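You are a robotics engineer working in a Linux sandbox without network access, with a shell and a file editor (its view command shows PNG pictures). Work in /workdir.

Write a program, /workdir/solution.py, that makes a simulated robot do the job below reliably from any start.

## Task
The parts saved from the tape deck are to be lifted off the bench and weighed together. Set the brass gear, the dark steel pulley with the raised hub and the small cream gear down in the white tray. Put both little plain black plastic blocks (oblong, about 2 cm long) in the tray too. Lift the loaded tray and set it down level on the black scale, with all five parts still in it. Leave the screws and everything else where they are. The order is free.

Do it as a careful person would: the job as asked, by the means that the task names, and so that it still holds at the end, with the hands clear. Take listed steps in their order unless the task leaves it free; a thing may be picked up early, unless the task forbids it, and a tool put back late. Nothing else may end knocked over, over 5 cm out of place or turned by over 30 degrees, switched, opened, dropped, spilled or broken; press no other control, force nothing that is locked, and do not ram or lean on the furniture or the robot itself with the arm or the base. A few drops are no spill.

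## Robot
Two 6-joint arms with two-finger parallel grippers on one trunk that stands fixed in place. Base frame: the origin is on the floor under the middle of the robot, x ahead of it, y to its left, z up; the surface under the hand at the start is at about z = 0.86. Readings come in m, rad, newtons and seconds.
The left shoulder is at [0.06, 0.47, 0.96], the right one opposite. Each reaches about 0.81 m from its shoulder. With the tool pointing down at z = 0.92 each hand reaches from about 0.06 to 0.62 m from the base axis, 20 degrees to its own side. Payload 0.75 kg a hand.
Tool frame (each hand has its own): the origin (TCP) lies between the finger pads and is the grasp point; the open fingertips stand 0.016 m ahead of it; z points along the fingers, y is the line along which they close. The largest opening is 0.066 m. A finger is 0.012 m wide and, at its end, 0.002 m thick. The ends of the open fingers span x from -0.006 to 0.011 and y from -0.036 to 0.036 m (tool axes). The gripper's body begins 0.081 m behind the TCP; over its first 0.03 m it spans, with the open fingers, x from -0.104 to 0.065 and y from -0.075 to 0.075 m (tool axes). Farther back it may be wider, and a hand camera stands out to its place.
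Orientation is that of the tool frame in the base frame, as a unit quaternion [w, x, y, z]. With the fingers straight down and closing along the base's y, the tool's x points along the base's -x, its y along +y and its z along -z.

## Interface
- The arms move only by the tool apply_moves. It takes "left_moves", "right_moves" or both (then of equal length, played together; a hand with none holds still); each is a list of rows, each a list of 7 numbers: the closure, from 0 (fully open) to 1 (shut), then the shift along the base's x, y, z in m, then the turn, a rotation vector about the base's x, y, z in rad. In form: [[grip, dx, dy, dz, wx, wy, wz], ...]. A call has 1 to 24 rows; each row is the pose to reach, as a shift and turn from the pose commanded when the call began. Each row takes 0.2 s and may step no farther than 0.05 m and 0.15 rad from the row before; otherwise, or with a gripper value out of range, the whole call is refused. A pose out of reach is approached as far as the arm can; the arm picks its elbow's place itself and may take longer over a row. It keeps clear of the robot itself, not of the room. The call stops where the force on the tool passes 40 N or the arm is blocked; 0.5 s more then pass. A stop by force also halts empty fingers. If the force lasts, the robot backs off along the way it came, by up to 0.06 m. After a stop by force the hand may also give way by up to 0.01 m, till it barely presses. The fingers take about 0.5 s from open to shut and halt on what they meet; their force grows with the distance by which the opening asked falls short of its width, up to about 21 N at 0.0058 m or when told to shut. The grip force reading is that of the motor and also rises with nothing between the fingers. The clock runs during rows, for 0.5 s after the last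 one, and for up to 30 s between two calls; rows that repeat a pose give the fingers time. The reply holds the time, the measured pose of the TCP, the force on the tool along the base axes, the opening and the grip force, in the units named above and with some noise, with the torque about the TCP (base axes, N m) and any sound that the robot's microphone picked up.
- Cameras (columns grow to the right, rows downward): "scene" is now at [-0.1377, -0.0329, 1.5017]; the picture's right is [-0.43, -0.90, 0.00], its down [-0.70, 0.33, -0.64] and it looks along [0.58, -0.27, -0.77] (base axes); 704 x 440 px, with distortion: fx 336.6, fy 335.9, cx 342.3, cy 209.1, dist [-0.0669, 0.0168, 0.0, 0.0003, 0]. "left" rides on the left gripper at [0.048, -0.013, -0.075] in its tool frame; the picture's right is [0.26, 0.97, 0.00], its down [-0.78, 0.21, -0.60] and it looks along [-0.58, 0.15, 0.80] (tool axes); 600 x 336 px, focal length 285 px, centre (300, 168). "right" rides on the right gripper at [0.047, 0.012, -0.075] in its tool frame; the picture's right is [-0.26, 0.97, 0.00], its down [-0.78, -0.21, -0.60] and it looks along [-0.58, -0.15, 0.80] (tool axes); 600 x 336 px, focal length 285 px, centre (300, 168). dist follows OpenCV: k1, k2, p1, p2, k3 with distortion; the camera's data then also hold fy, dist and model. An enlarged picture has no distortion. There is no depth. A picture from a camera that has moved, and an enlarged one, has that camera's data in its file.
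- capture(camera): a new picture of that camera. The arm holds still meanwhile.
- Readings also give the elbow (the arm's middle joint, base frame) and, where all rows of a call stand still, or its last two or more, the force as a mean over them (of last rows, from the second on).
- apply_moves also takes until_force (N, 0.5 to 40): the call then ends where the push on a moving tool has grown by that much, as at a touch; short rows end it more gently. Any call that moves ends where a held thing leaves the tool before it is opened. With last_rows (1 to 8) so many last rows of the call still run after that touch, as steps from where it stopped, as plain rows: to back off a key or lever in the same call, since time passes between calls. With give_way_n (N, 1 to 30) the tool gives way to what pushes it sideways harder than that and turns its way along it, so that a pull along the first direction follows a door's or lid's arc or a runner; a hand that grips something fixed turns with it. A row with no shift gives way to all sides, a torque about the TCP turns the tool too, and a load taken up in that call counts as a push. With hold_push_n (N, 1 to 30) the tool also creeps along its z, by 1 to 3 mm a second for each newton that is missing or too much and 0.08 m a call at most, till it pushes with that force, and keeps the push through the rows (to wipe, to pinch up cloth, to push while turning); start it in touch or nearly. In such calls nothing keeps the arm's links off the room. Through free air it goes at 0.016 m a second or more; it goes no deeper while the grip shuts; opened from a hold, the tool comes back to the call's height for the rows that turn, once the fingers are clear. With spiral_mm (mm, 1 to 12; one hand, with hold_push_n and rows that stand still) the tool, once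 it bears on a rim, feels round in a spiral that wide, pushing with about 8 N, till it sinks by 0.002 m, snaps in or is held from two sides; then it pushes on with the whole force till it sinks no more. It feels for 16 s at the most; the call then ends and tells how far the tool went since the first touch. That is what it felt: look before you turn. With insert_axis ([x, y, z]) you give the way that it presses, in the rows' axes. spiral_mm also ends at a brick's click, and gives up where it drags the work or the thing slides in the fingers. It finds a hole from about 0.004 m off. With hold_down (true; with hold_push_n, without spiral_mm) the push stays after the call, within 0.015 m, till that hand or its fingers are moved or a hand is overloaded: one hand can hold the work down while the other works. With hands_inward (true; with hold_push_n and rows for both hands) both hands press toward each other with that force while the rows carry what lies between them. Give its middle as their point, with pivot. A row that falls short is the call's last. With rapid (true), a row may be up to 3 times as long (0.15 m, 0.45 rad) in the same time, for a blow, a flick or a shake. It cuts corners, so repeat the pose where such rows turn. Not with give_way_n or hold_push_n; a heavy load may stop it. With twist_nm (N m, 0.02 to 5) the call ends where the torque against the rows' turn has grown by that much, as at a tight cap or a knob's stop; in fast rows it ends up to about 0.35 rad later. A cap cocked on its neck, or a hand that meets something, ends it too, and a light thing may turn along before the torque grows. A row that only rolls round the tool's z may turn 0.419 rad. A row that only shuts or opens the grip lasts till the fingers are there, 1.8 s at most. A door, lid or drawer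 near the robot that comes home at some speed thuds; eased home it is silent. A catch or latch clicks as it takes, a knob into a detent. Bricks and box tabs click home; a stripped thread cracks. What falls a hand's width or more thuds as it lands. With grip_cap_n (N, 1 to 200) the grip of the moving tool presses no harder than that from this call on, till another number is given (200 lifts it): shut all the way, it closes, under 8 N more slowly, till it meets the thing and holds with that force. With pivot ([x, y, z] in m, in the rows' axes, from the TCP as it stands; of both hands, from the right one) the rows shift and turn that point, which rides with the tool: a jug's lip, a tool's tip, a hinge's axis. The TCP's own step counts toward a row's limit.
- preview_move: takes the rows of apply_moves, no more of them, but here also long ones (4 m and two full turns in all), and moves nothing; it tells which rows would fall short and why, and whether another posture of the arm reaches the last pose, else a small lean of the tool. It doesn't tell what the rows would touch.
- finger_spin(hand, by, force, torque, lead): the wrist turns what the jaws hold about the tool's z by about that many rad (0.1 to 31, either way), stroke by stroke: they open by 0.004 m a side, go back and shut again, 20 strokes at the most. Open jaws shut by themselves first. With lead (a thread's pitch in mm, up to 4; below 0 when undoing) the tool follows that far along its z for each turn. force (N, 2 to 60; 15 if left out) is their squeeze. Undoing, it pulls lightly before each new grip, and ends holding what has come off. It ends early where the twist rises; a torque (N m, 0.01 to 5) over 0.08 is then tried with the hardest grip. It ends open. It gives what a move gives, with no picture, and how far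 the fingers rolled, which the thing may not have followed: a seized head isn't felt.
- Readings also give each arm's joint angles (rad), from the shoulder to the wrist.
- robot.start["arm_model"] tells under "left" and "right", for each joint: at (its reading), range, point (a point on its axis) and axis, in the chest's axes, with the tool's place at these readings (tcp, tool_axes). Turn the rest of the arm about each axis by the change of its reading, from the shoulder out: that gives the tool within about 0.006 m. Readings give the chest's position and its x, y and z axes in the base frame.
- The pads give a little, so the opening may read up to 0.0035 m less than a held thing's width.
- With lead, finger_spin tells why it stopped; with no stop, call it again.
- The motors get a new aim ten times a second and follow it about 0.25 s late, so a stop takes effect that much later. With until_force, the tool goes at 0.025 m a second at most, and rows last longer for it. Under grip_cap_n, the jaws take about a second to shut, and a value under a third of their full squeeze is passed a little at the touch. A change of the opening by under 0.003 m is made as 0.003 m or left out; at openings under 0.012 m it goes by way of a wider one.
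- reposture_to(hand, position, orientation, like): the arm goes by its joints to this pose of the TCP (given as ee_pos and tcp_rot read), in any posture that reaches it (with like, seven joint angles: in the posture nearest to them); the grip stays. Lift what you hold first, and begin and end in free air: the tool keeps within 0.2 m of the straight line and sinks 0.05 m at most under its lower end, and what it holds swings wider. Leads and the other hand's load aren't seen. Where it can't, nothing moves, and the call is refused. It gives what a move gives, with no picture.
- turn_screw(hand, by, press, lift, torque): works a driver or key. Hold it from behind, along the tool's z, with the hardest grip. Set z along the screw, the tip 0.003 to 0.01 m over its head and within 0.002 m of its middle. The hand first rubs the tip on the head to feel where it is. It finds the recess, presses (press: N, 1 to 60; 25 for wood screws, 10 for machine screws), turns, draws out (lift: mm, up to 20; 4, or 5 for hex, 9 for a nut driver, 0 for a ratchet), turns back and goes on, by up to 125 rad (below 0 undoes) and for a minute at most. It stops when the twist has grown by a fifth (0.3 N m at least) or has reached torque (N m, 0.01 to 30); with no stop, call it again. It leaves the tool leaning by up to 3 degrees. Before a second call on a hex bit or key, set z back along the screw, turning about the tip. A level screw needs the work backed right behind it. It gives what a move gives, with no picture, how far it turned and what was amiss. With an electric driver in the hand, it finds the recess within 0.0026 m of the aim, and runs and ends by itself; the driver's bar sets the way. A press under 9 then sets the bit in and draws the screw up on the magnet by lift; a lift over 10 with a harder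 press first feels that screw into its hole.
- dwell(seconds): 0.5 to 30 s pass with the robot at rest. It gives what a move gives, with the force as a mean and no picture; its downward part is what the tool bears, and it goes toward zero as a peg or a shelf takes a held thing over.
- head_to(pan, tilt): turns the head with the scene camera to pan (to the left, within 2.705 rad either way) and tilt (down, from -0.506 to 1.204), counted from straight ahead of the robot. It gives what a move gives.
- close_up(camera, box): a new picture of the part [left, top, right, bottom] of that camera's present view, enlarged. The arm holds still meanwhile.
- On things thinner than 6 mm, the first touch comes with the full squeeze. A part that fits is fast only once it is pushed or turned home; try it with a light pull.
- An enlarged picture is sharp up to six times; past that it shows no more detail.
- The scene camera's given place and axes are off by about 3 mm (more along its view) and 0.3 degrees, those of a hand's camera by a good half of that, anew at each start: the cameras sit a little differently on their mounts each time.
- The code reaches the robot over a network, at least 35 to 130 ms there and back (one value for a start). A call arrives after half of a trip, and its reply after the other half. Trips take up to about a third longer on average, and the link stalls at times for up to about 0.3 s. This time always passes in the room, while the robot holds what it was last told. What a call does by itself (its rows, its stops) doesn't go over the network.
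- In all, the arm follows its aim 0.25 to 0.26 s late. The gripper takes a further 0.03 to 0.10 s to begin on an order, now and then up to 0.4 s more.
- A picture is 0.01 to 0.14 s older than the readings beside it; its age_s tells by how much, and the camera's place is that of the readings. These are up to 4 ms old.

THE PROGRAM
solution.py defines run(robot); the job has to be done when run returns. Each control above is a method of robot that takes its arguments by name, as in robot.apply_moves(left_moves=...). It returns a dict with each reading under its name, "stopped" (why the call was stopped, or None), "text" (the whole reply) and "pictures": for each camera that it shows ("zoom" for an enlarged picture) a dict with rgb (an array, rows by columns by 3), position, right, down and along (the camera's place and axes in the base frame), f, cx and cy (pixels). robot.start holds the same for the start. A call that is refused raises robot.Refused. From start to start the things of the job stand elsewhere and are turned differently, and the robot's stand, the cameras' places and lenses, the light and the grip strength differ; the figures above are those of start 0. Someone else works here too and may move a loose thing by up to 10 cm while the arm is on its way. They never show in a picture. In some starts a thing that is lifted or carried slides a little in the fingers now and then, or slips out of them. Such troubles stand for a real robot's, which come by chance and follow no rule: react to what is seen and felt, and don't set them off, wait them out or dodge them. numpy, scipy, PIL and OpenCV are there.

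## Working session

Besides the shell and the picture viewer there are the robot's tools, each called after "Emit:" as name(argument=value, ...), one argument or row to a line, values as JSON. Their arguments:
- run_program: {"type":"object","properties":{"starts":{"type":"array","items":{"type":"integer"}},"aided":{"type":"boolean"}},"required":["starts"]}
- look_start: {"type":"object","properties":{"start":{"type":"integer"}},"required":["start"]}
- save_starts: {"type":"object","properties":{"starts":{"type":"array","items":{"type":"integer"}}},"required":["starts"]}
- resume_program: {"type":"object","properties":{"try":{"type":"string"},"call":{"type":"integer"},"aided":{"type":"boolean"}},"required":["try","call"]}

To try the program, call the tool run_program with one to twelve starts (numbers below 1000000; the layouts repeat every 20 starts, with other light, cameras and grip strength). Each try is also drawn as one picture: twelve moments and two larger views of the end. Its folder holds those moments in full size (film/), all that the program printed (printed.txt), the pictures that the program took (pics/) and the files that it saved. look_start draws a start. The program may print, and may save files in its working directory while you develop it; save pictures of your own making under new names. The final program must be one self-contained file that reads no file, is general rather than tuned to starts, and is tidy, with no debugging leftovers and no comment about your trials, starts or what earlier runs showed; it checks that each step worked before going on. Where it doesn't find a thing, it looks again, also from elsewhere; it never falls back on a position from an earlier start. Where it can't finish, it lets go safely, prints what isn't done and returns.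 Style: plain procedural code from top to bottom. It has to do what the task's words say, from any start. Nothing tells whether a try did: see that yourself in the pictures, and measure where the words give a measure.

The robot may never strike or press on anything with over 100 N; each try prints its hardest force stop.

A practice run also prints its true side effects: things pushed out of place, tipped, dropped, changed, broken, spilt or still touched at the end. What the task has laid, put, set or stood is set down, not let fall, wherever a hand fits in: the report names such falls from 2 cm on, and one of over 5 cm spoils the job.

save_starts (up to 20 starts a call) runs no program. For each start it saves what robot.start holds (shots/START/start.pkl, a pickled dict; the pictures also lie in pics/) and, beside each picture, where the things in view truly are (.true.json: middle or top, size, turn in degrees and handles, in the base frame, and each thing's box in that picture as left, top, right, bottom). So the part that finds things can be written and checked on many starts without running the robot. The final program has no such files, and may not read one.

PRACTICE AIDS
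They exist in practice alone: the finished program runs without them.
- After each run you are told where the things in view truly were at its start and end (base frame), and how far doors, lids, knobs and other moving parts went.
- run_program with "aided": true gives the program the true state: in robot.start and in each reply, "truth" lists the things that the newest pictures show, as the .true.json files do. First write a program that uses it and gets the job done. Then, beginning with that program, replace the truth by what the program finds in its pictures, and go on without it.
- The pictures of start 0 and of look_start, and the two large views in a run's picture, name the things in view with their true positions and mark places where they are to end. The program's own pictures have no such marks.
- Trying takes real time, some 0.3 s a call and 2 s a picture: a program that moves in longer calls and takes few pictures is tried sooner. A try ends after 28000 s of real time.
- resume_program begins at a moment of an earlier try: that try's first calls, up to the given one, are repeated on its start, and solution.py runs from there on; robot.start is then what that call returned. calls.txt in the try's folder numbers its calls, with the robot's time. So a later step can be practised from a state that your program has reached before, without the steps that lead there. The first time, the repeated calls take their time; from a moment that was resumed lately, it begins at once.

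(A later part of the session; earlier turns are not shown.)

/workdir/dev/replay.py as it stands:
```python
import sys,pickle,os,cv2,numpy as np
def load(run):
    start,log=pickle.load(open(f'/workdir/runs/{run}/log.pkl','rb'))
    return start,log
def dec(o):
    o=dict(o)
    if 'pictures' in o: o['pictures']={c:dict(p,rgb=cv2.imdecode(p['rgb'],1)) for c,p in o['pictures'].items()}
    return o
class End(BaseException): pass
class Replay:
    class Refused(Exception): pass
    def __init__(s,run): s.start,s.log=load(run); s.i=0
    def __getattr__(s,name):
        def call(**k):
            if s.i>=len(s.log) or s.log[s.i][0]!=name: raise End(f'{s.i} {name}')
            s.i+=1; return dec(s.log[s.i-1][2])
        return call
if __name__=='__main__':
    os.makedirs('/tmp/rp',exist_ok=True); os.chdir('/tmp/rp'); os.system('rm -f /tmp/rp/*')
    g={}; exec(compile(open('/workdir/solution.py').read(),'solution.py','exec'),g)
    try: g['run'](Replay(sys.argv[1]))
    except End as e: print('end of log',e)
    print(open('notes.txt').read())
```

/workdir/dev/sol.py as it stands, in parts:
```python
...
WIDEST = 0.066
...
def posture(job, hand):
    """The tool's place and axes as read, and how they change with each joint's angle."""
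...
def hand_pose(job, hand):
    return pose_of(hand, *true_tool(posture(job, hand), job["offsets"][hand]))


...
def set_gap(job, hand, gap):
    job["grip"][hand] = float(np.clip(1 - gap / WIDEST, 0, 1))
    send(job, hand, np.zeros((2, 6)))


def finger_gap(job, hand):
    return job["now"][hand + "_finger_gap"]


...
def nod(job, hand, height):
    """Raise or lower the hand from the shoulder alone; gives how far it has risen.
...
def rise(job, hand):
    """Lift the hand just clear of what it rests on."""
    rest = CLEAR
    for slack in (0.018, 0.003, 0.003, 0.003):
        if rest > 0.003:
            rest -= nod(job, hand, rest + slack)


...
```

View /tmp/t.png

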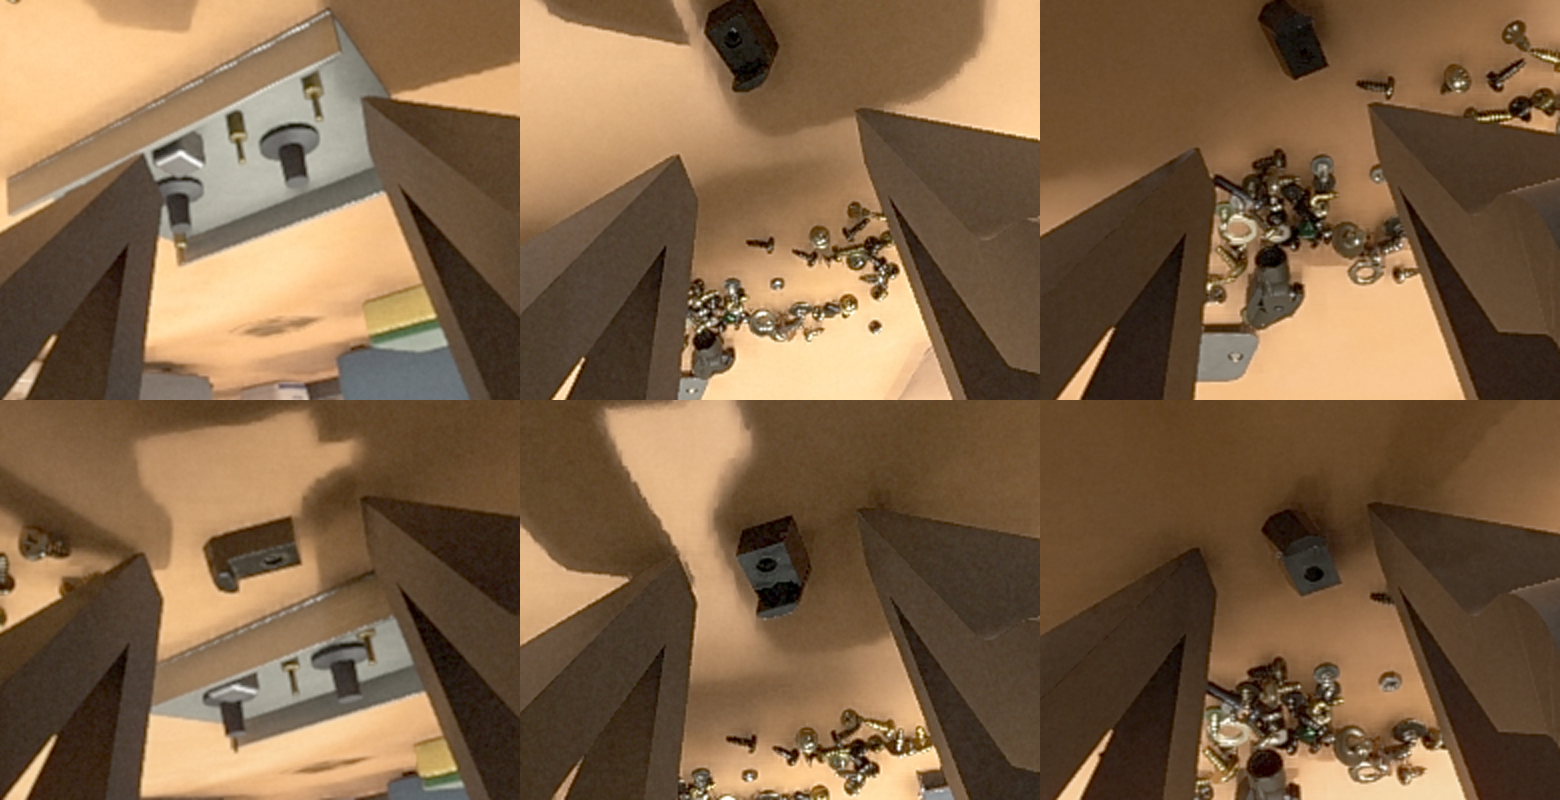

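```bash
cd /workdir && cat > solution.py <<'E'
import numpy as np
CAP=4
def run(robot):
    def show(tag,o):
        print(tag,'gap',o['right_finger_gap'],'f',o['right_gripper_force'],o['right_ee_pos'],o['stopped'],[(t['centre'],t['tilt'],t['yaw']) for t in o.get('truth',[]) if t['name']=='catch block'])
    show('start',robot.start)
    show('shut',robot.apply_moves(right_moves=[[1,0,0,0,0,0,0]]*2,grip_cap_n=CAP))
    show('wait',robot.apply_moves(right_moves=[[1,0,0,0,0,0,0]]*3))
    show('lift',robot.apply_moves(right_moves=[[1,0,0,.006*k,0,0,0] for k in range(1,9)]))
    show('wait',robot.apply_moves(right_moves=[[1,0,0,0,0,0,0]]*3))
E
```

```text
(no output)
```

Emit:
resume_program(
  try="009_start218",
  call=185,
  aided=true,
)

```text
start 218: the program ran to its end; ended at 208 s after 4 calls; force stops 0; side effects: none; picture: runs/010_start218/film.png
truly, at the start (base frame, m): brass gear middle [0.324, 0.211, 0.866], turned 78.0 degrees; drip tray top [0.362, -0.034, 0.863], turned -76.0 degrees; drive pulley middle [0.454, 0.285, 0.867], turned 172.0 degrees; nylon pinion middle [0.509, 0.189, 0.866], turned -8.0 degrees; catch block middle [0.549, -0.152, 0.864], turned 90.0 degrees; drip tray middle [0.362, -0.034, 0.868], turned -76.0 degrees; catch block middle [0.482, -0.039, 0.864], turned 12.0 degrees; parts scale middle [0.36, -0.312, 0.869], turned 137.0 degrees; parts scale tare button middle [0.378, -0.211, 0.879], slid to -0.0 (shut 0.0, open 0.002); wire basket middle [0.43, 0.4, 0.894], turned -90.0 degrees; stripped tape transport middle [0.565, 0.1, 0.868], turned -87.0 degrees; sponge middle [0.56, 0.38, 0.876]; channel bracket middle [0.609, 0.019, 0.864], turned -81.0 degrees; 4.5 x 6 mm washer screw middle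 [0.597, -0.067, 0.866], turned -127.0 degrees; universal joint middle [0.606, -0.091, 0.867], turned 86.0 degrees; 5 x 6 mm washer screw middle [0.603, -0.058, 0.865], turned -167.0 degrees
truly, at the end (base frame, m): brass gear middle [0.385, -0.071, 0.87], turned 63.0 degrees; drip tray top [0.363, -0.033, 0.863], turned -76.0 degrees; drive pulley middle [0.344, 0.006, 0.871], turned 121.0 degrees; nylon pinion middle [0.364, -0.033, 0.87], turned -6.0 degrees; catch block middle [0.549, -0.152, 0.864], turned 90.0 degrees; drip tray middle [0.363, -0.033, 0.868], turned -76.0 degrees; catch block middle [0.482, -0.041, 0.864], turned 15.0 degrees; parts scale middle [0.36, -0.312, 0.869], turned 137.0 degrees; stripped tape transport middle [0.565, 0.1, 0.868], turned -87.0 degrees; parts scale tare button middle [0.378, -0.211, 0.879], slid to -0.0 (shut 0.0, open 0.002); clutch disc middle [0.681, 0.035, 0.863], turned -88.0 degrees; sealed polythene bag middle [0.699, 0.029, 0.869]; wire basket middle [0.43, 0.4, 0.894], turned -90.0 degrees; screw dish middle [0.585, -0.32, 0.881], turned -90.0 degrees; bath start key middle [0.548, 0.565, 0.901], slid to -0.0 (shut 0.0, open 0.002); jug of deionised water middle [0.39, 0.82, 0.994], turned 0.0 degrees
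truly, parts that move: parts scale tare button slides from 0 (shut) to 2 (open) mm: -0 at the start, -0 to -0 on the way, -0 at the end; bath start key slides from 0 (shut) to 2 (open) mm: -0 at the start, -0 to -0 on the way, -0 at the end; bath timer turns from -45 (shut) to 45 (open) degrees: 0 at the start, 0 to 0 on the way, 0 at the end; input selector turns from -55 (shut) to 55 (open) degrees: -55 at the start, -55 to -55 on the way, -55 at the end; volume knob turns from -135 (shut) to 135 (open) degrees: -135 at the start, -135 to -135 on the way, -135 at the end; joint yoke turns from -40 (shut) to 40 (open) degrees: 2.2 at the start, 2.2 to 2.2 on the way, 2.2 at the end; dryer door turns from 0 (shut) to 110 (open) degrees: 0 at the start, 0 to 0 on the way, 0 at the end
start gap 0.0314 f 1.3 [0.4746, -0.0292, 0.8823] None [([0.549, -0.152, 0.864], 0, 90.0), ([0.482, -0.039, 0.864], 0, 12.0)]
shut gap 0.0182 f 2.8 [0.4765, -0.0333, 0.8822] None [([0.549, -0.152, 0.864], 0, 90.0), ([0.482, -0.04, 0.864], 0, 12.0)]
wait gap 0.0182 f 2.9 [0.4765, -0.0333, 0.8822] None [([0.549, -0.152, 0.864], 0, 90.0), ([0.482, -0.04, 0.864], 0, 12.0)]
lift gap 0.0 f 0.1 [0.4744, -0.0341, 0.9047] None [([0.549, -0.152, 0.864], 0, 90.0), ([0.482, -0.041, 0.864], 0, 15.0)]
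wait gap 0.0 f 0.0 [0.4744, -0.0341, 0.9051] None [([0.549, -0.152, 0.864], 0, 90.0), ([0.482, -0.041, 0.864], 0, 15.0)]
```

Emit:
resume_program(
  try="009_start219",
  call=235,
  aided=true,
)

```text
start 219: the program ran to its end; ended at 255 s after 4 calls; force stops 0; side effects: catch is still touched; picture: runs/011_start219/film.png
truly, at the start (base frame, m): brass gear middle [0.381, 0.132, 0.866], turned -170.0 degrees; drip tray top [0.379, -0.091, 0.863], turned 176.0 degrees; drive pulley middle [0.502, 0.152, 0.867], turned -68.0 degrees; nylon pinion middle [0.29, 0.105, 0.866], turned 115.0 degrees; catch block middle [0.513, -0.038, 0.864], turned 28.0 degrees; drip tray middle [0.379, -0.091, 0.868], turned 176.0 degrees; catch block middle [0.536, -0.121, 0.864], turned -168.0 degrees; parts scale middle [0.39, -0.316, 0.869], turned 9.0 degrees; parts scale tare button middle [0.457, -0.393, 0.879], slid to -0.0 (shut 0.0, open 0.002); 4.5 x 6 mm washer screw middle [0.597, -0.117, 0.866], turned -127.0 degrees; universal joint middle [0.606, -0.141, 0.867], turned 86.0 degrees; stripped tape transport middle [0.565, 0.05, 0.868], turned -87.0 degrees; 5 x 6 mm washer screw middle [0.603, -0.108, 0.865], turned -167.0 degrees; joint yoke middle [0.619, -0.147, 0.867], turned to 2.2 degrees (shut -40.0, open 40.0); wire basket middle [0.43, 0.35, 0.894], turned -90.0 degrees; channel bracket middle [0.609, -0.031, 0.864], turned -81.0 degrees
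truly, at the end (base frame, m): brass gear middle [0.342, -0.096, 0.87], turned 173.0 degrees; drip tray top [0.38, -0.096, 0.863], turned 177.0 degrees; drive pulley middle [0.41, -0.095, 0.871], turned -90.0 degrees; nylon pinion middle [0.354, -0.062, 0.87], turned 121.0 degrees; catch block middle [0.429, -0.138, 0.868], turned 83.0 degrees; drip tray middle [0.38, -0.096, 0.868], turned 177.0 degrees; catch block middle [0.537, -0.127, 0.89], turned -176.0 degrees; parts scale middle [0.39, -0.316, 0.869], turned 9.0 degrees; 3 x 8 mm tapping screw middle [0.552, -0.105, 0.862], turned -12.0 degrees; 3 x 8 mm flange screw middle [0.574, -0.132, 0.863], turned 158.0 degrees; 3 x 6 mm flange screw middle [0.555, -0.088, 0.862], turned 58.0 degrees; 2.5 x 6 mm tapping screw middle [0.564, -0.094, 0.862], turned -37.0 degrees; 2.5 x 4 mm tapping screw middle [0.579, -0.13, 0.863], turned -90.0 degrees; 3 x 6 mm tapping screw middle [0.579, -0.135, 0.862], turned -98.0 degrees; 3 x 8 mm tapping screw middle [0.582, -0.123, 0.862], turned 160.0 degrees; 2.5 x 4 mm machine screw middle [0.586, -0.137, 0.862], turned 35.0 degrees
truly, parts that move: parts scale tare button slides from 0 (shut) to 2 (open) mm: -0 at the start, -0 to -0 on the way, -0 at the end; joint yoke turns from -40 (shut) to 40 (open) degrees: 2.2 at the start, 2.2 to 2.2 on the way, 2.2 at the end; bath start key slides from 0 (shut) to 2 (open) mm: -0 at the start, -0 to -0 on the way, -0 at the end; bath timer turns from -45 (shut) to 45 (open) degrees: 0 at the start, 0 to 0 on the way, 0 at the end; bath lid turns from 0 (shut) to 100 (open) degrees: -0 at the start, -0 to -0 on the way, -0 at the end; input selector turns from -55 (shut) to 55 (open) degrees: -55 at the start, -55 to -55 on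 the way, -55 at the end; dryer start key slides from 0 (shut) to 2 (open) mm: -0 at the start, -0 to -0 on the way, -0 at the end
start gap 0.0313 f 0.1 [0.5379, -0.129, 0.8781] None [([0.429, -0.138, 0.868], 0, 83.0), ([0.536, -0.121, 0.864], 0, -168.0)]
shut gap 0.0165 f 3.1 [0.5395, -0.1337, 0.8776] None [([0.429, -0.138, 0.868], 0, 83.0), ([0.537, -0.127, 0.864], 0, -168.0)]
wait gap 0.0165 f 3.0 [0.5395, -0.1337, 0.8776] None [([0.429, -0.138, 0.868], 0, 83.0), ([0.537, -0.127, 0.864], 0, -168.0)]
lift gap 0.007 f 20.3 [0.5359, -0.1309, 0.907] None [([0.429, -0.138, 0.868], 0, 83.0), ([0.537, -0.127, 0.889], 18, -176.0)]
wait gap 0.007 f 20.3 [0.5357, -0.131, 0.9075] None [([0.429, -0.138, 0.868], 0, 83.0), ([0.537, -0.127, 0.89], 18, -176.0)]
```

Emit:
resume_program(
  try="009_start217",
  call=185,
  aided=true,
)

```text
start 217: the program ran to its end; ended at 195 s after 4 calls; force stops 0; side effects: catch is still touched; picture: runs/012_start217/film.png
truly, at the start (base frame, m): brass gear middle [0.219, 0.185, 0.866], turned -157.0 degrees; drip tray top [0.308, -0.091, 0.863], turned -86.0 degrees; drive pulley middle [0.381, 0.198, 0.867], turned 171.0 degrees; nylon pinion middle [0.406, 0.096, 0.866], turned -138.0 degrees; catch block middle [0.479, 0.027, 0.864], turned -20.0 degrees; drip tray middle [0.308, -0.091, 0.868], turned -86.0 degrees; catch block middle [0.356, 0.142, 0.864], turned 149.0 degrees; parts scale middle [0.31, -0.327, 0.869], turned -15.0 degrees; thin panel nut middle [0.539, -0.098, 0.861], turned -72.0 degrees; 4.5 x 6 mm washer screw middle [0.547, -0.067, 0.866], turned -127.0 degrees; 3.5 x 4 mm flange screw middle [0.548, -0.053, 0.864], turned -90.0 degrees; universal joint middle [0.556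, -0.091, 0.867], turned 86.0 degrees; 5 x 6 mm washer screw middle [0.553, -0.058, 0.865], turned -167.0 degrees; stripped tape transport middle [0.515, 0.1, 0.868], turned -87.0 degrees; joint yoke middle [0.569, -0.097, 0.867], turned to 2.2 degrees (shut -40.0, open 40.0); thin panel nut middle [0.568, -0.065, 0.861], turned -46.0 degrees
truly, at the end (base frame, m): brass gear middle [0.311, -0.112, 0.87], turned -163.0 degrees; drip tray top [0.31, -0.091, 0.863], turned -86.0 degrees; drive pulley middle [0.296, -0.052, 0.871], turned 154.0 degrees; nylon pinion middle [0.332, -0.059, 0.87], turned -157.0 degrees; catch block middle [0.476, 0.024, 0.874], turned -18.0 degrees; drip tray middle [0.31, -0.091, 0.868], turned -86.0 degrees; catch block middle [0.356, 0.142, 0.864], turned 149.0 degrees; parts scale middle [0.31, -0.327, 0.869], turned -15.0 degrees; 3 x 8 mm tapping screw middle [0.502, 0.002, 0.862], turned 169.0 degrees; 3 x 6 mm tapping screw middle [0.508, 0.014, 0.862], turned -98.0 degrees; 2.5 x 6 mm tapping screw middle [0.512, 0.001, 0.862], turned -58.0 degrees; 3 x 6 mm tapping screw middle [0.503, -0.016, 0.862], turned -22.0 degrees; 3 x 6 mm countersunk screw middle [0.498, -0.023, 0.862], turned 124.0 degrees; 3 x 6 mm tapping screw middle [0.515, -0.003, 0.862], turned -80.0 degrees; 2.5 x 6 mm flange screw middle [0.515, -0.01, 0.863], turned -97.0 degrees; 3 x 8 mm tapping screw middle [0.516, -0.015, 0.862], turned 119.0 degrees
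truly, parts that move: joint yoke turns from -40 (shut) to 40 (open) degrees: 2.2 at the start, 2.2 to 2.2 on the way, 2.2 at the end; bath start key slides from 0 (shut) to 2 (open) mm: -0 at the start, -0 to -0 on the way, -0 at the end; parts scale tare button slides from 0 (shut) to 2 (open) mm: -0 at the start, -0 to -0 on the way, -0 at the end; input selector turns from -55 (shut) to 55 (open) degrees: -55 at the start, -55 to -55 on the way, -55 at the end; volume knob turns from -135 (shut) to 135 (open) degrees: -135 at the start, -135 to -135 on the way, -135 at the end
start gap 0.038 f 0.1 [0.47, 0.0256, 0.8809] None [([0.479, 0.027, 0.864], 0, -20.0), ([0.356, 0.142, 0.864], 0, 149.0)]
shut gap 0.0158 f 3.8 [0.4755, 0.023, 0.8807] None [([0.484, 0.026, 0.864], 0, -18.0), ([0.356, 0.142, 0.864], 0, 149.0)]
wait gap 0.0158 f 3.3 [0.4755, 0.023, 0.8807] None [([0.484, 0.026, 0.864], 0, -18.0), ([0.356, 0.142, 0.864], 0, 149.0)]
lift gap 0.0158 f 3.4 [0.4678, 0.0221, 0.8912] None [([0.476, 0.024, 0.874], 2, -18.0), ([0.356, 0.142, 0.864], 0, 149.0)]
wait gap 0.0158 f 2.9 [0.4678, 0.0221, 0.8913] None [([0.476, 0.024, 0.874], 2, -18.0), ([0.356, 0.142, 0.864], 0, 149.0)]
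```

```bash
cd /workdir && cat > dev/tau.py <<'E'
import sys; sys.path.insert(0,'/workdir/dev')
from replay import *
exec(open('/workdir/dev/sol.py').read())
np.set_printoptions(suppress=True,linewidth=200,precision=2)
start,log=load(sys.argv[1])
for rng in sys.argv[2:]:
    a,b=map(int,rng.split('-'))
    for i in range(a-1,b):
        n,k,o=log[i]
        if n!='apply_moves': print(i+1,n); continue
        h='left' if 'left_moves' in k else 'right'; r=np.array(k[h+'_moves'])
        p=posture({'now':o,'model':start['arm_model']},h); J=p['jacobian']
        tau=J.T@np.append(o[h+'_contact_force'],o[h+'_moment'])
        print(i+1,'dz %5.1f'%(r[-1,3]*1000),'z %5.1f'%((p['tcp'][2]-.876)*1000),'tau',tau[:4],'push %.1f'%(tau[1]/J[2,1]),'q',np.array(o[h+'_joint angles'])[[1,3,5]]*1000//1,'gap %.1f'%(o[h+'_finger_gap']*1000))
    print()
E
python3 dev/tau.py 009_start218 168-192; python3 dev/tau.py 009_start219 222-235
```

```text
168 dz -34.5 z  74.1 tau [-2.33  3.01  7.19  0.17] push -5.2 q [ 695.  942. 1292.] gap 31.0
169 dz -34.3 z  38.2 tau [-2.03  3.31  7.45  0.22] push -5.5 q [ 789.  890. 1199.] gap 31.0
170 capture
171 dz   0.0 z  16.9 tau [ 2.5  -0.75 -6.7  -0.1 ] push 1.2 q [ 761. 1018. 1040.] gap 31.0
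172 dz   3.0 z  20.2 tau [ 2.15 -0.59 -6.48 -0.06] push 1.0 q [ 747. 1031. 1035.] gap 31.0
173 dz  -7.3 z  16.6 tau [ 1.01 -0.81 -5.05 -0.15] push 1.3 q [ 747. 1042. 1030.] gap 31.0
174 dz  -3.8 z  15.7 tau [0.67 1.43 0.25 0.13] push -2.4 q [ 747. 1044. 1031.] gap 31.0
175 dz  -3.0 z  14.4 tau [ 1.28 -2.64 -6.1  -0.26] push 4.4 q [ 747. 1049. 1025.] gap 31.0
176 dz  -3.0 z  13.8 tau [-0.36  1.79  2.38  0.24] push -3.0 q [ 747. 1051. 1031.] gap 31.0
177 dz  -3.0 z  13.8 tau [-0.2   1.11  1.06  0.07] push -1.8 q [ 747. 1051. 1033.] gap 31.0
178 dz  -3.0 z  14.0 tau [ 0.55 -2.   -1.83 -0.07] push 3.3 q [ 747. 1051. 1030.] gap 31.0
179 dz  -3.0 z  14.0 tau [-0.18  0.66  2.38  0.13] push -1.1 q [ 747. 1051. 1028.] gap 31.0
180 dz  -3.0 z  13.9 tau [-0.3   0.06  2.54  0.18] push -0.1 q [ 747. 1051. 1030.] gap 31.0
181 dz  -3.0 z  13.1 tau [-0.31 -2.27 -0.31 -0.1 ] push 3.8 q [ 749. 1051. 1030.] gap 31.0
182 dz  -3.0 z   9.7 tau [ 0.07 -1.43  0.6   0.16] push 2.4 q [ 754. 1051. 1026.] gap 31.0
183 dz  -3.0 z   7.2 tau [-0.63 -0.46  2.    0.16] push 0.8 q [ 759. 1051. 1030.] gap 31.0
184 dz  -3.0 z   6.4 tau [-0.2  -2.09  1.82 -0.09] push 3.5 q [ 759. 1051. 1030.] gap 31.0
185 dz  -3.0 z   6.4 tau [ 1.1  -6.22 -4.86 -0.51] push 10.3 q [ 759. 1051. 1028.] gap 31.4
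186 capture
187 dz   0.0 z   6.2 tau [ 0.93 -1.94 -2.21  0.15] push 3.2 q [ 761. 1047. 1031.] gap 0.0
188 dz   0.0 z   6.4 tau [ 1.81 -2.52 -4.21  0.04] push 4.2 q [ 761. 1047. 1030.] gap 30.7
189 dz  34.0 z  21.3 tau [ 1.39  2.2  -0.85  0.33] push -3.6 q [ 737. 1045. 1037.] gap 31.0
190 dz 106.5 z 126.8 tau [-0.14  4.69  3.26  0.34] push -8.0 q [ 648.  846. 1326.] gap 31.0
191 dz  45.0 z 196.2 tau [ 0.64 -0.55 -5.12 -0.09] push 1.5 q [-122. 1693. 1326.] gap 31.0
192 dz  16.7 z 221.9 tau [-0.24 -0.28 -4.13 -0.21] push 1.3 q [-531. 1939. 1665.] gap 31.0

222 capture
223 dz  -0.0 z  12.0 tau [-0.76 -2.39 -7.69 -0.43] push 4.1 q [ 799.  911. 1253.] gap 31.3
224 dz  -4.6 z  11.0 tau [ 0.26 -2.44 -6.94 -0.05] push 4.1 q [ 798.  916. 1244.] gap 31.3
225 dz  -3.6 z  10.6 tau [-0.36  0.54 -0.42 -0.19] push -0.9 q [ 799.  916. 1250.] gap 31.3
226 dz  -3.3 z  10.7 tau [-0.21 -0.54 -1.42 -0.16] push 0.9 q [ 799.  918. 1250.] gap 31.3
227 dz  -3.3 z  10.7 tau [-0.67  4.37  6.8  -0.21] push -7.4 q [ 799.  916. 1257.] gap 31.3
228 dz  -3.3 z  10.8 tau [-0.14  0.49  1.8  -0.13] push -0.8 q [ 799.  916. 1255.] gap 31.3
229 dz  -3.4 z  11.0 tau [ 0.08 -1.63 -1.   -0.05] push 2.8 q [ 799.  916. 1251.] gap 31.3
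230 dz  -3.6 z  10.9 tau [-0.14 -0.48  1.68 -0.07] push 0.8 q [ 799.  916. 1253.] gap 31.3
231 dz  -3.5 z   8.4 tau [-0.08  0.01  2.37 -0.02] push -0.0 q [ 803.  918. 1250.] gap 31.3
232 dz  -3.0 z   5.5 tau [ 0.42 -3.58 -3.45  0.04] push 6.1 q [ 806.  920. 1250.] gap 31.3
233 dz  -3.0 z   2.1 tau [-0.    1.62  5.92  0.03] push -2.8 q [ 812.  918. 1251.] gap 31.0
234 dz  -3.0 z   2.0 tau [ 0.25 -5.42 -3.57 -0.1 ] push 9.2 q [ 813.  916. 1250.] gap 31.6
235 dz  -3.0 z   2.0 tau [-0.07 -1.31  2.98 -0.05] push 2.2 q [ 815.  915. 1253.] gap 31.3
```

```bash
cd /workdir && python3 - <<'E'
import sys; sys.path.insert(0,'dev')
from replay import *
s,l=load('009_start218'); m=s['arm_model']['right']
print(np.round(m['point'],3).tolist(), np.round(m['axis'],2).tolist())
src=open('dev/sol.py').read()
src+='''
MODEL=%r
def note(*a,**k): pass
def run(robot):
    job={"robot":robot,"now":robot.start,"model":MODEL,"offsets":{"right":np.zeros(6)},"grip":{"right":1-robot.start["right_finger_gap"]/WIDEST}}
    z0=hand_pose(job,"right")[2]; g=finger_gap(job,"right")
    def show(tag):
        o=job["now"]; print(tag,'gap %%.1f'%%(o['right_finger_gap']*1000),'f',o['right_gripper_force'],'dz %%.1f'%%((hand_pose(job,"right")[2]-z0)*1000),o['stopped'] or '',[(t['centre'],t['tilt'],t['yaw']) for t in o.get('truth',[]) if t['name']=='catch block'][-1:])
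    for up in (0.011,0.003,0.003,0.003,0.003,0.003):
        nod(job,"right",up); show('up')
        job["now"]=robot.apply_moves(right_moves=[[1,0,0,0,0,0,0]]*2,grip_cap_n=4); show('shut')
        if finger_gap(job,"right")<0.013: break
        set_gap(job,"right",g)
    job["grip"]["right"]=1.0
    rise(job,"right"); show('risen')
    nod(job,"right",0.015); show('more')
''' % s['arm_model']
open('solution.py','w').write(src)
E
python3 -m py_compile solution.py
```

```text
[[0.06, -0.47, -0.048], [0.06, -0.47, 0.0], [0.06, -0.47, 0.0], [0.122, -0.362, 0.28], [0.222, -0.19, 0.294], [0.271, -0.103, 0.301], [0.271, -0.105, 0.196]] [[0.0, 0.0, 1.0], [-0.87, 0.5, 0.0], [0.0, 0.0, 0.0], [-0.87, 0.5, 0.0], [0.5, 0.86, 0.07], [-0.87, 0.5, -0.0], [-0.01, -0.01, -1.0]]
```

Emit:
resume_program(
  try="009_start218",
  call=185,
  aided=true,
)

```text
start 218: the program ran to its end; ended at 206 s after 5 calls; force stops 0; side effects: catch is still touched; picture: runs/013_start218/film.png
truly, at the start (base frame, m): brass gear middle [0.324, 0.211, 0.866], turned 78.0 degrees; drip tray top [0.362, -0.034, 0.863], turned -76.0 degrees; drive pulley middle [0.454, 0.285, 0.867], turned 172.0 degrees; nylon pinion middle [0.509, 0.189, 0.866], turned -8.0 degrees; catch block middle [0.549, -0.152, 0.864], turned 90.0 degrees; drip tray middle [0.362, -0.034, 0.868], turned -76.0 degrees; catch block middle [0.482, -0.039, 0.864], turned 12.0 degrees; parts scale middle [0.36, -0.312, 0.869], turned 137.0 degrees; parts scale tare button middle [0.378, -0.211, 0.879], slid to -0.0 (shut 0.0, open 0.002); wire basket middle [0.43, 0.4, 0.894], turned -90.0 degrees; stripped tape transport middle [0.565, 0.1, 0.868], turned -87.0 degrees; sponge middle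 [0.56, 0.38, 0.876]; channel bracket middle [0.609, 0.019, 0.864], turned -81.0 degrees; 4.5 x 6 mm washer screw middle [0.597, -0.067, 0.866], turned -127.0 degrees; universal joint middle [0.606, -0.091, 0.867], turned 86.0 degrees; 5 x 6 mm washer screw middle [0.603, -0.058, 0.865], turned -167.0 degrees
truly, at the end (base frame, m): brass gear middle [0.385, -0.071, 0.87], turned 63.0 degrees; drip tray top [0.363, -0.033, 0.863], turned -76.0 degrees; drive pulley middle [0.344, 0.006, 0.871], turned 121.0 degrees; nylon pinion middle [0.364, -0.033, 0.87], turned -6.0 degrees; catch block middle [0.549, -0.152, 0.864], turned 90.0 degrees; drip tray middle [0.363, -0.033, 0.868], turned -76.0 degrees; catch block middle [0.486, -0.036, 0.897], turned 9.0 degrees; parts scale middle [0.36, -0.312, 0.869], turned 137.0 degrees; 3 x 6 mm flange screw middle [0.555, -0.038, 0.862], turned 58.0 degrees; 3 x 8 mm tapping screw middle [0.556, -0.025, 0.862], turned -160.0 degrees; 2.5 x 6 mm tapping screw middle [0.564, -0.044, 0.862], turned -37.0 degrees; 3.5 x 10 mm tapping screw middle [0.567, -0.029, 0.862], turned 167.0 degrees; 2.5 x 6 mm flange screw middle [0.572, -0.028, 0.864], turned -89.0 degrees; 3 x 8 mm tapping screw middle [0.6, -0.022, 0.862], turned 114.0 degrees; 3 x 6 mm flange screw middle [0.602, -0.036, 0.863], turned 71.0 degrees; push rivet middle [0.604, -0.039, 0.862], turned -39.0 degrees
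truly, parts that move: parts scale tare button slides from 0 (shut) to 2 (open) mm: -0 at the start, -0 to -0 on the way, -0 at the end
up gap 31.4 f 0.9 dz -0.0  [([0.482, -0.039, 0.864], 0, 12.0)]
shut gap 9.6 f 2.9 dz 0.2  [([0.482, -0.041, 0.864], 0, 14.0)]
risen gap 7.6 f 12.9 dz 16.9  [([0.484, -0.038, 0.882], 17, 9.0)]
more gap 7.6 f 13.4 dz 32.0  [([0.486, -0.036, 0.897], 17, 9.0)]
```

Emit:
resume_program(
  try="009_start219",
  call=235,
  aided=true,
)

```text
start 219: the program ran to its end; ended at 253 s after 5 calls; force stops 0; side effects: catch is still touched; picture: runs/014_start219/film.png
truly, at the start (base frame, m): brass gear middle [0.381, 0.132, 0.866], turned -170.0 degrees; drip tray top [0.379, -0.091, 0.863], turned 176.0 degrees; drive pulley middle [0.502, 0.152, 0.867], turned -68.0 degrees; nylon pinion middle [0.29, 0.105, 0.866], turned 115.0 degrees; catch block middle [0.513, -0.038, 0.864], turned 28.0 degrees; drip tray middle [0.379, -0.091, 0.868], turned 176.0 degrees; catch block middle [0.536, -0.121, 0.864], turned -168.0 degrees; parts scale middle [0.39, -0.316, 0.869], turned 9.0 degrees; parts scale tare button middle [0.457, -0.393, 0.879], slid to -0.0 (shut 0.0, open 0.002); 4.5 x 6 mm washer screw middle [0.597, -0.117, 0.866], turned -127.0 degrees; universal joint middle [0.606, -0.141, 0.867], turned 86.0 degrees; stripped tape transport middle [0.565, 0.05, 0.868], turned -87.0 degrees; 5 x 6 mm washer screw middle [0.603, -0.108, 0.865], turned -167.0 degrees; joint yoke middle [0.619, -0.147, 0.867], turned to 2.2 degrees (shut -40.0, open 40.0); wire basket middle [0.43, 0.35, 0.894], turned -90.0 degrees; channel bracket middle [0.609, -0.031, 0.864], turned -81.0 degrees
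truly, at the end (base frame, m): brass gear middle [0.342, -0.096, 0.87], turned 173.0 degrees; drip tray top [0.38, -0.096, 0.863], turned 177.0 degrees; drive pulley middle [0.41, -0.095, 0.871], turned -90.0 degrees; nylon pinion middle [0.354, -0.062, 0.87], turned 121.0 degrees; catch block middle [0.429, -0.138, 0.868], turned 83.0 degrees; drip tray middle [0.38, -0.096, 0.868], turned 177.0 degrees; catch block middle [0.542, -0.12, 0.899], turned -175.0 degrees; parts scale middle [0.39, -0.316, 0.869], turned 9.0 degrees; 3 x 8 mm tapping screw middle [0.552, -0.105, 0.862], turned -12.0 degrees; 3 x 6 mm flange screw middle [0.555, -0.088, 0.862], turned 58.0 degrees; 2.5 x 6 mm tapping screw middle [0.564, -0.094, 0.862], turned -37.0 degrees; 2 x 4 mm countersunk screw middle [0.569, -0.085, 0.862], turned -180.0 degrees; 3 x 8 mm tapping screw middle [0.556, -0.075, 0.862], turned -160.0 degrees; 3 x 6 mm countersunk screw middle [0.548, -0.073, 0.862], turned 124.0 degrees; 3.5 x 10 mm tapping screw middle [0.567, -0.079, 0.862], turned 167.0 degrees; 3 x 8 mm tapping screw middle [0.588, -0.127, 0.862], turned -32.0 degrees
truly, parts that move: parts scale tare button slides from 0 (shut) to 2 (open) mm: -0 at the start, -0 to -0 on the way, -0 at the end; joint yoke turns from -40 (shut) to 40 (open) degrees: 2.2 at the start, 2.2 to 2.2 on the way, 2.2 at the end
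up gap 31.3 f 0.2 dz -0.1  [([0.536, -0.121, 0.864], 0, -168.0)]
shut gap 7.5 f 21.3 dz 0.0  [([0.537, -0.125, 0.867], 23, -175.0)]
risen gap 7.5 f 21.0 dz 18.5  [([0.539, -0.122, 0.886], 24, -175.0)]
more gap 7.5 f 21.5 dz 31.8  [([0.542, -0.12, 0.899], 24, -175.0)]
```

```bash
cd /workdir && cat > dev/sag.py <<'E'
import sys,glob; sys.path.insert(0,'/workdir/dev')
from replay import *
Z=[];D=[]
for r in sorted(glob.glob('/workdir/runs/'+sys.argv[1])):
    start,log=load(r.split('/')[-1]); prev=start
    for i,(n,k,o) in enumerate(log):
        if n!='apply_moves': continue
        h='left' if 'left_moves' in k else 'right'; m=np.array(k[h+'_moves'])
        d=np.array(o[h+'_ee_pos'])-prev[h+'_ee_pos']
        if o[h+'_gripper_force']>3 and np.hypot(*m[-1,1:3])>0.015:
            Z.append(o[h+'_ee_pos'][2]-.876); D.append(d[2]-m[-1,3])
        prev=o
print(len(Z),'z',np.round(np.quantile(Z,[0,.01,.05,.25,.5,.75,.95,1])*1000),'err',np.round(np.quantile(D,[0,.01,.05,.25,.5,.75,.95,1])*1000))
E
python3 dev/sag.py '009_*'; cat runs/009_*/notes.txt | grep -E "\] set " | awk '{print $5}' | tr -d ']' | sort -n | awk '{a[NR]=$1} END{for(i=1;i<=NR;i+=4) printf "%.0f ",a[i]; print a[NR]}'; cat runs/009_*/notes.txt | grep -E "again" | awk '{k=$3; m=($4>12 && ($5>$6+0.06||$6<0.2)); n[k]++; mv[k]+=m; if(!(k in lo)||$6<lo[k])lo[k]=$6; if($5-$6>g[k])g[k]=$5-$6} END{for(k in n) print k,n[k],"moved",mv[k],"least still",lo[k],"max gain",g[k]}'; grep -h calib runs/009_*/notes.txt | awk '{printf "%s ",$NF}'; python3 - <<'E'
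import re,glob,collections
d=collections.defaultdict(list)
for f in glob.glob('/workdir/runs/009_*/notes.txt'):
    for l in open(f):
        m=re.match(r'\[\d+\] in tray (\w+) (\S+)',l)
        if m: d[m[1]].append(round(float(m[2]),2))
for k,v in d.items():
    t={'gear':.4,'pulley':.5,'pinion':.45,'block':.3}[k]; print(k,'absent max',max(x for x in v if x<=t),'present min',min(x for x in v if x>t))
E
```

```text
254 z [ 29.  30.  32.  36.  39.  45.  51. 216.] err [-3. -3. -2. -0.  1.  3. 12. 22.]
-3 -1 -1 -1 -0 0 1 1 2 2 3 7 7.4
scale 16 moved 0 least still 0.4029 max gain 0.0707
tray 61 moved 0 least still 0.4666 max gain 0.0694
172 220 223 179 240 214 206 216 238 236 222 219 237 201 191 212 gear absent max 0.08 present min 0.98
pulley absent max 0.45 present min 0.55
pinion absent max 0.15 present min 0.62
block absent max 0.28 present min 0.31
```

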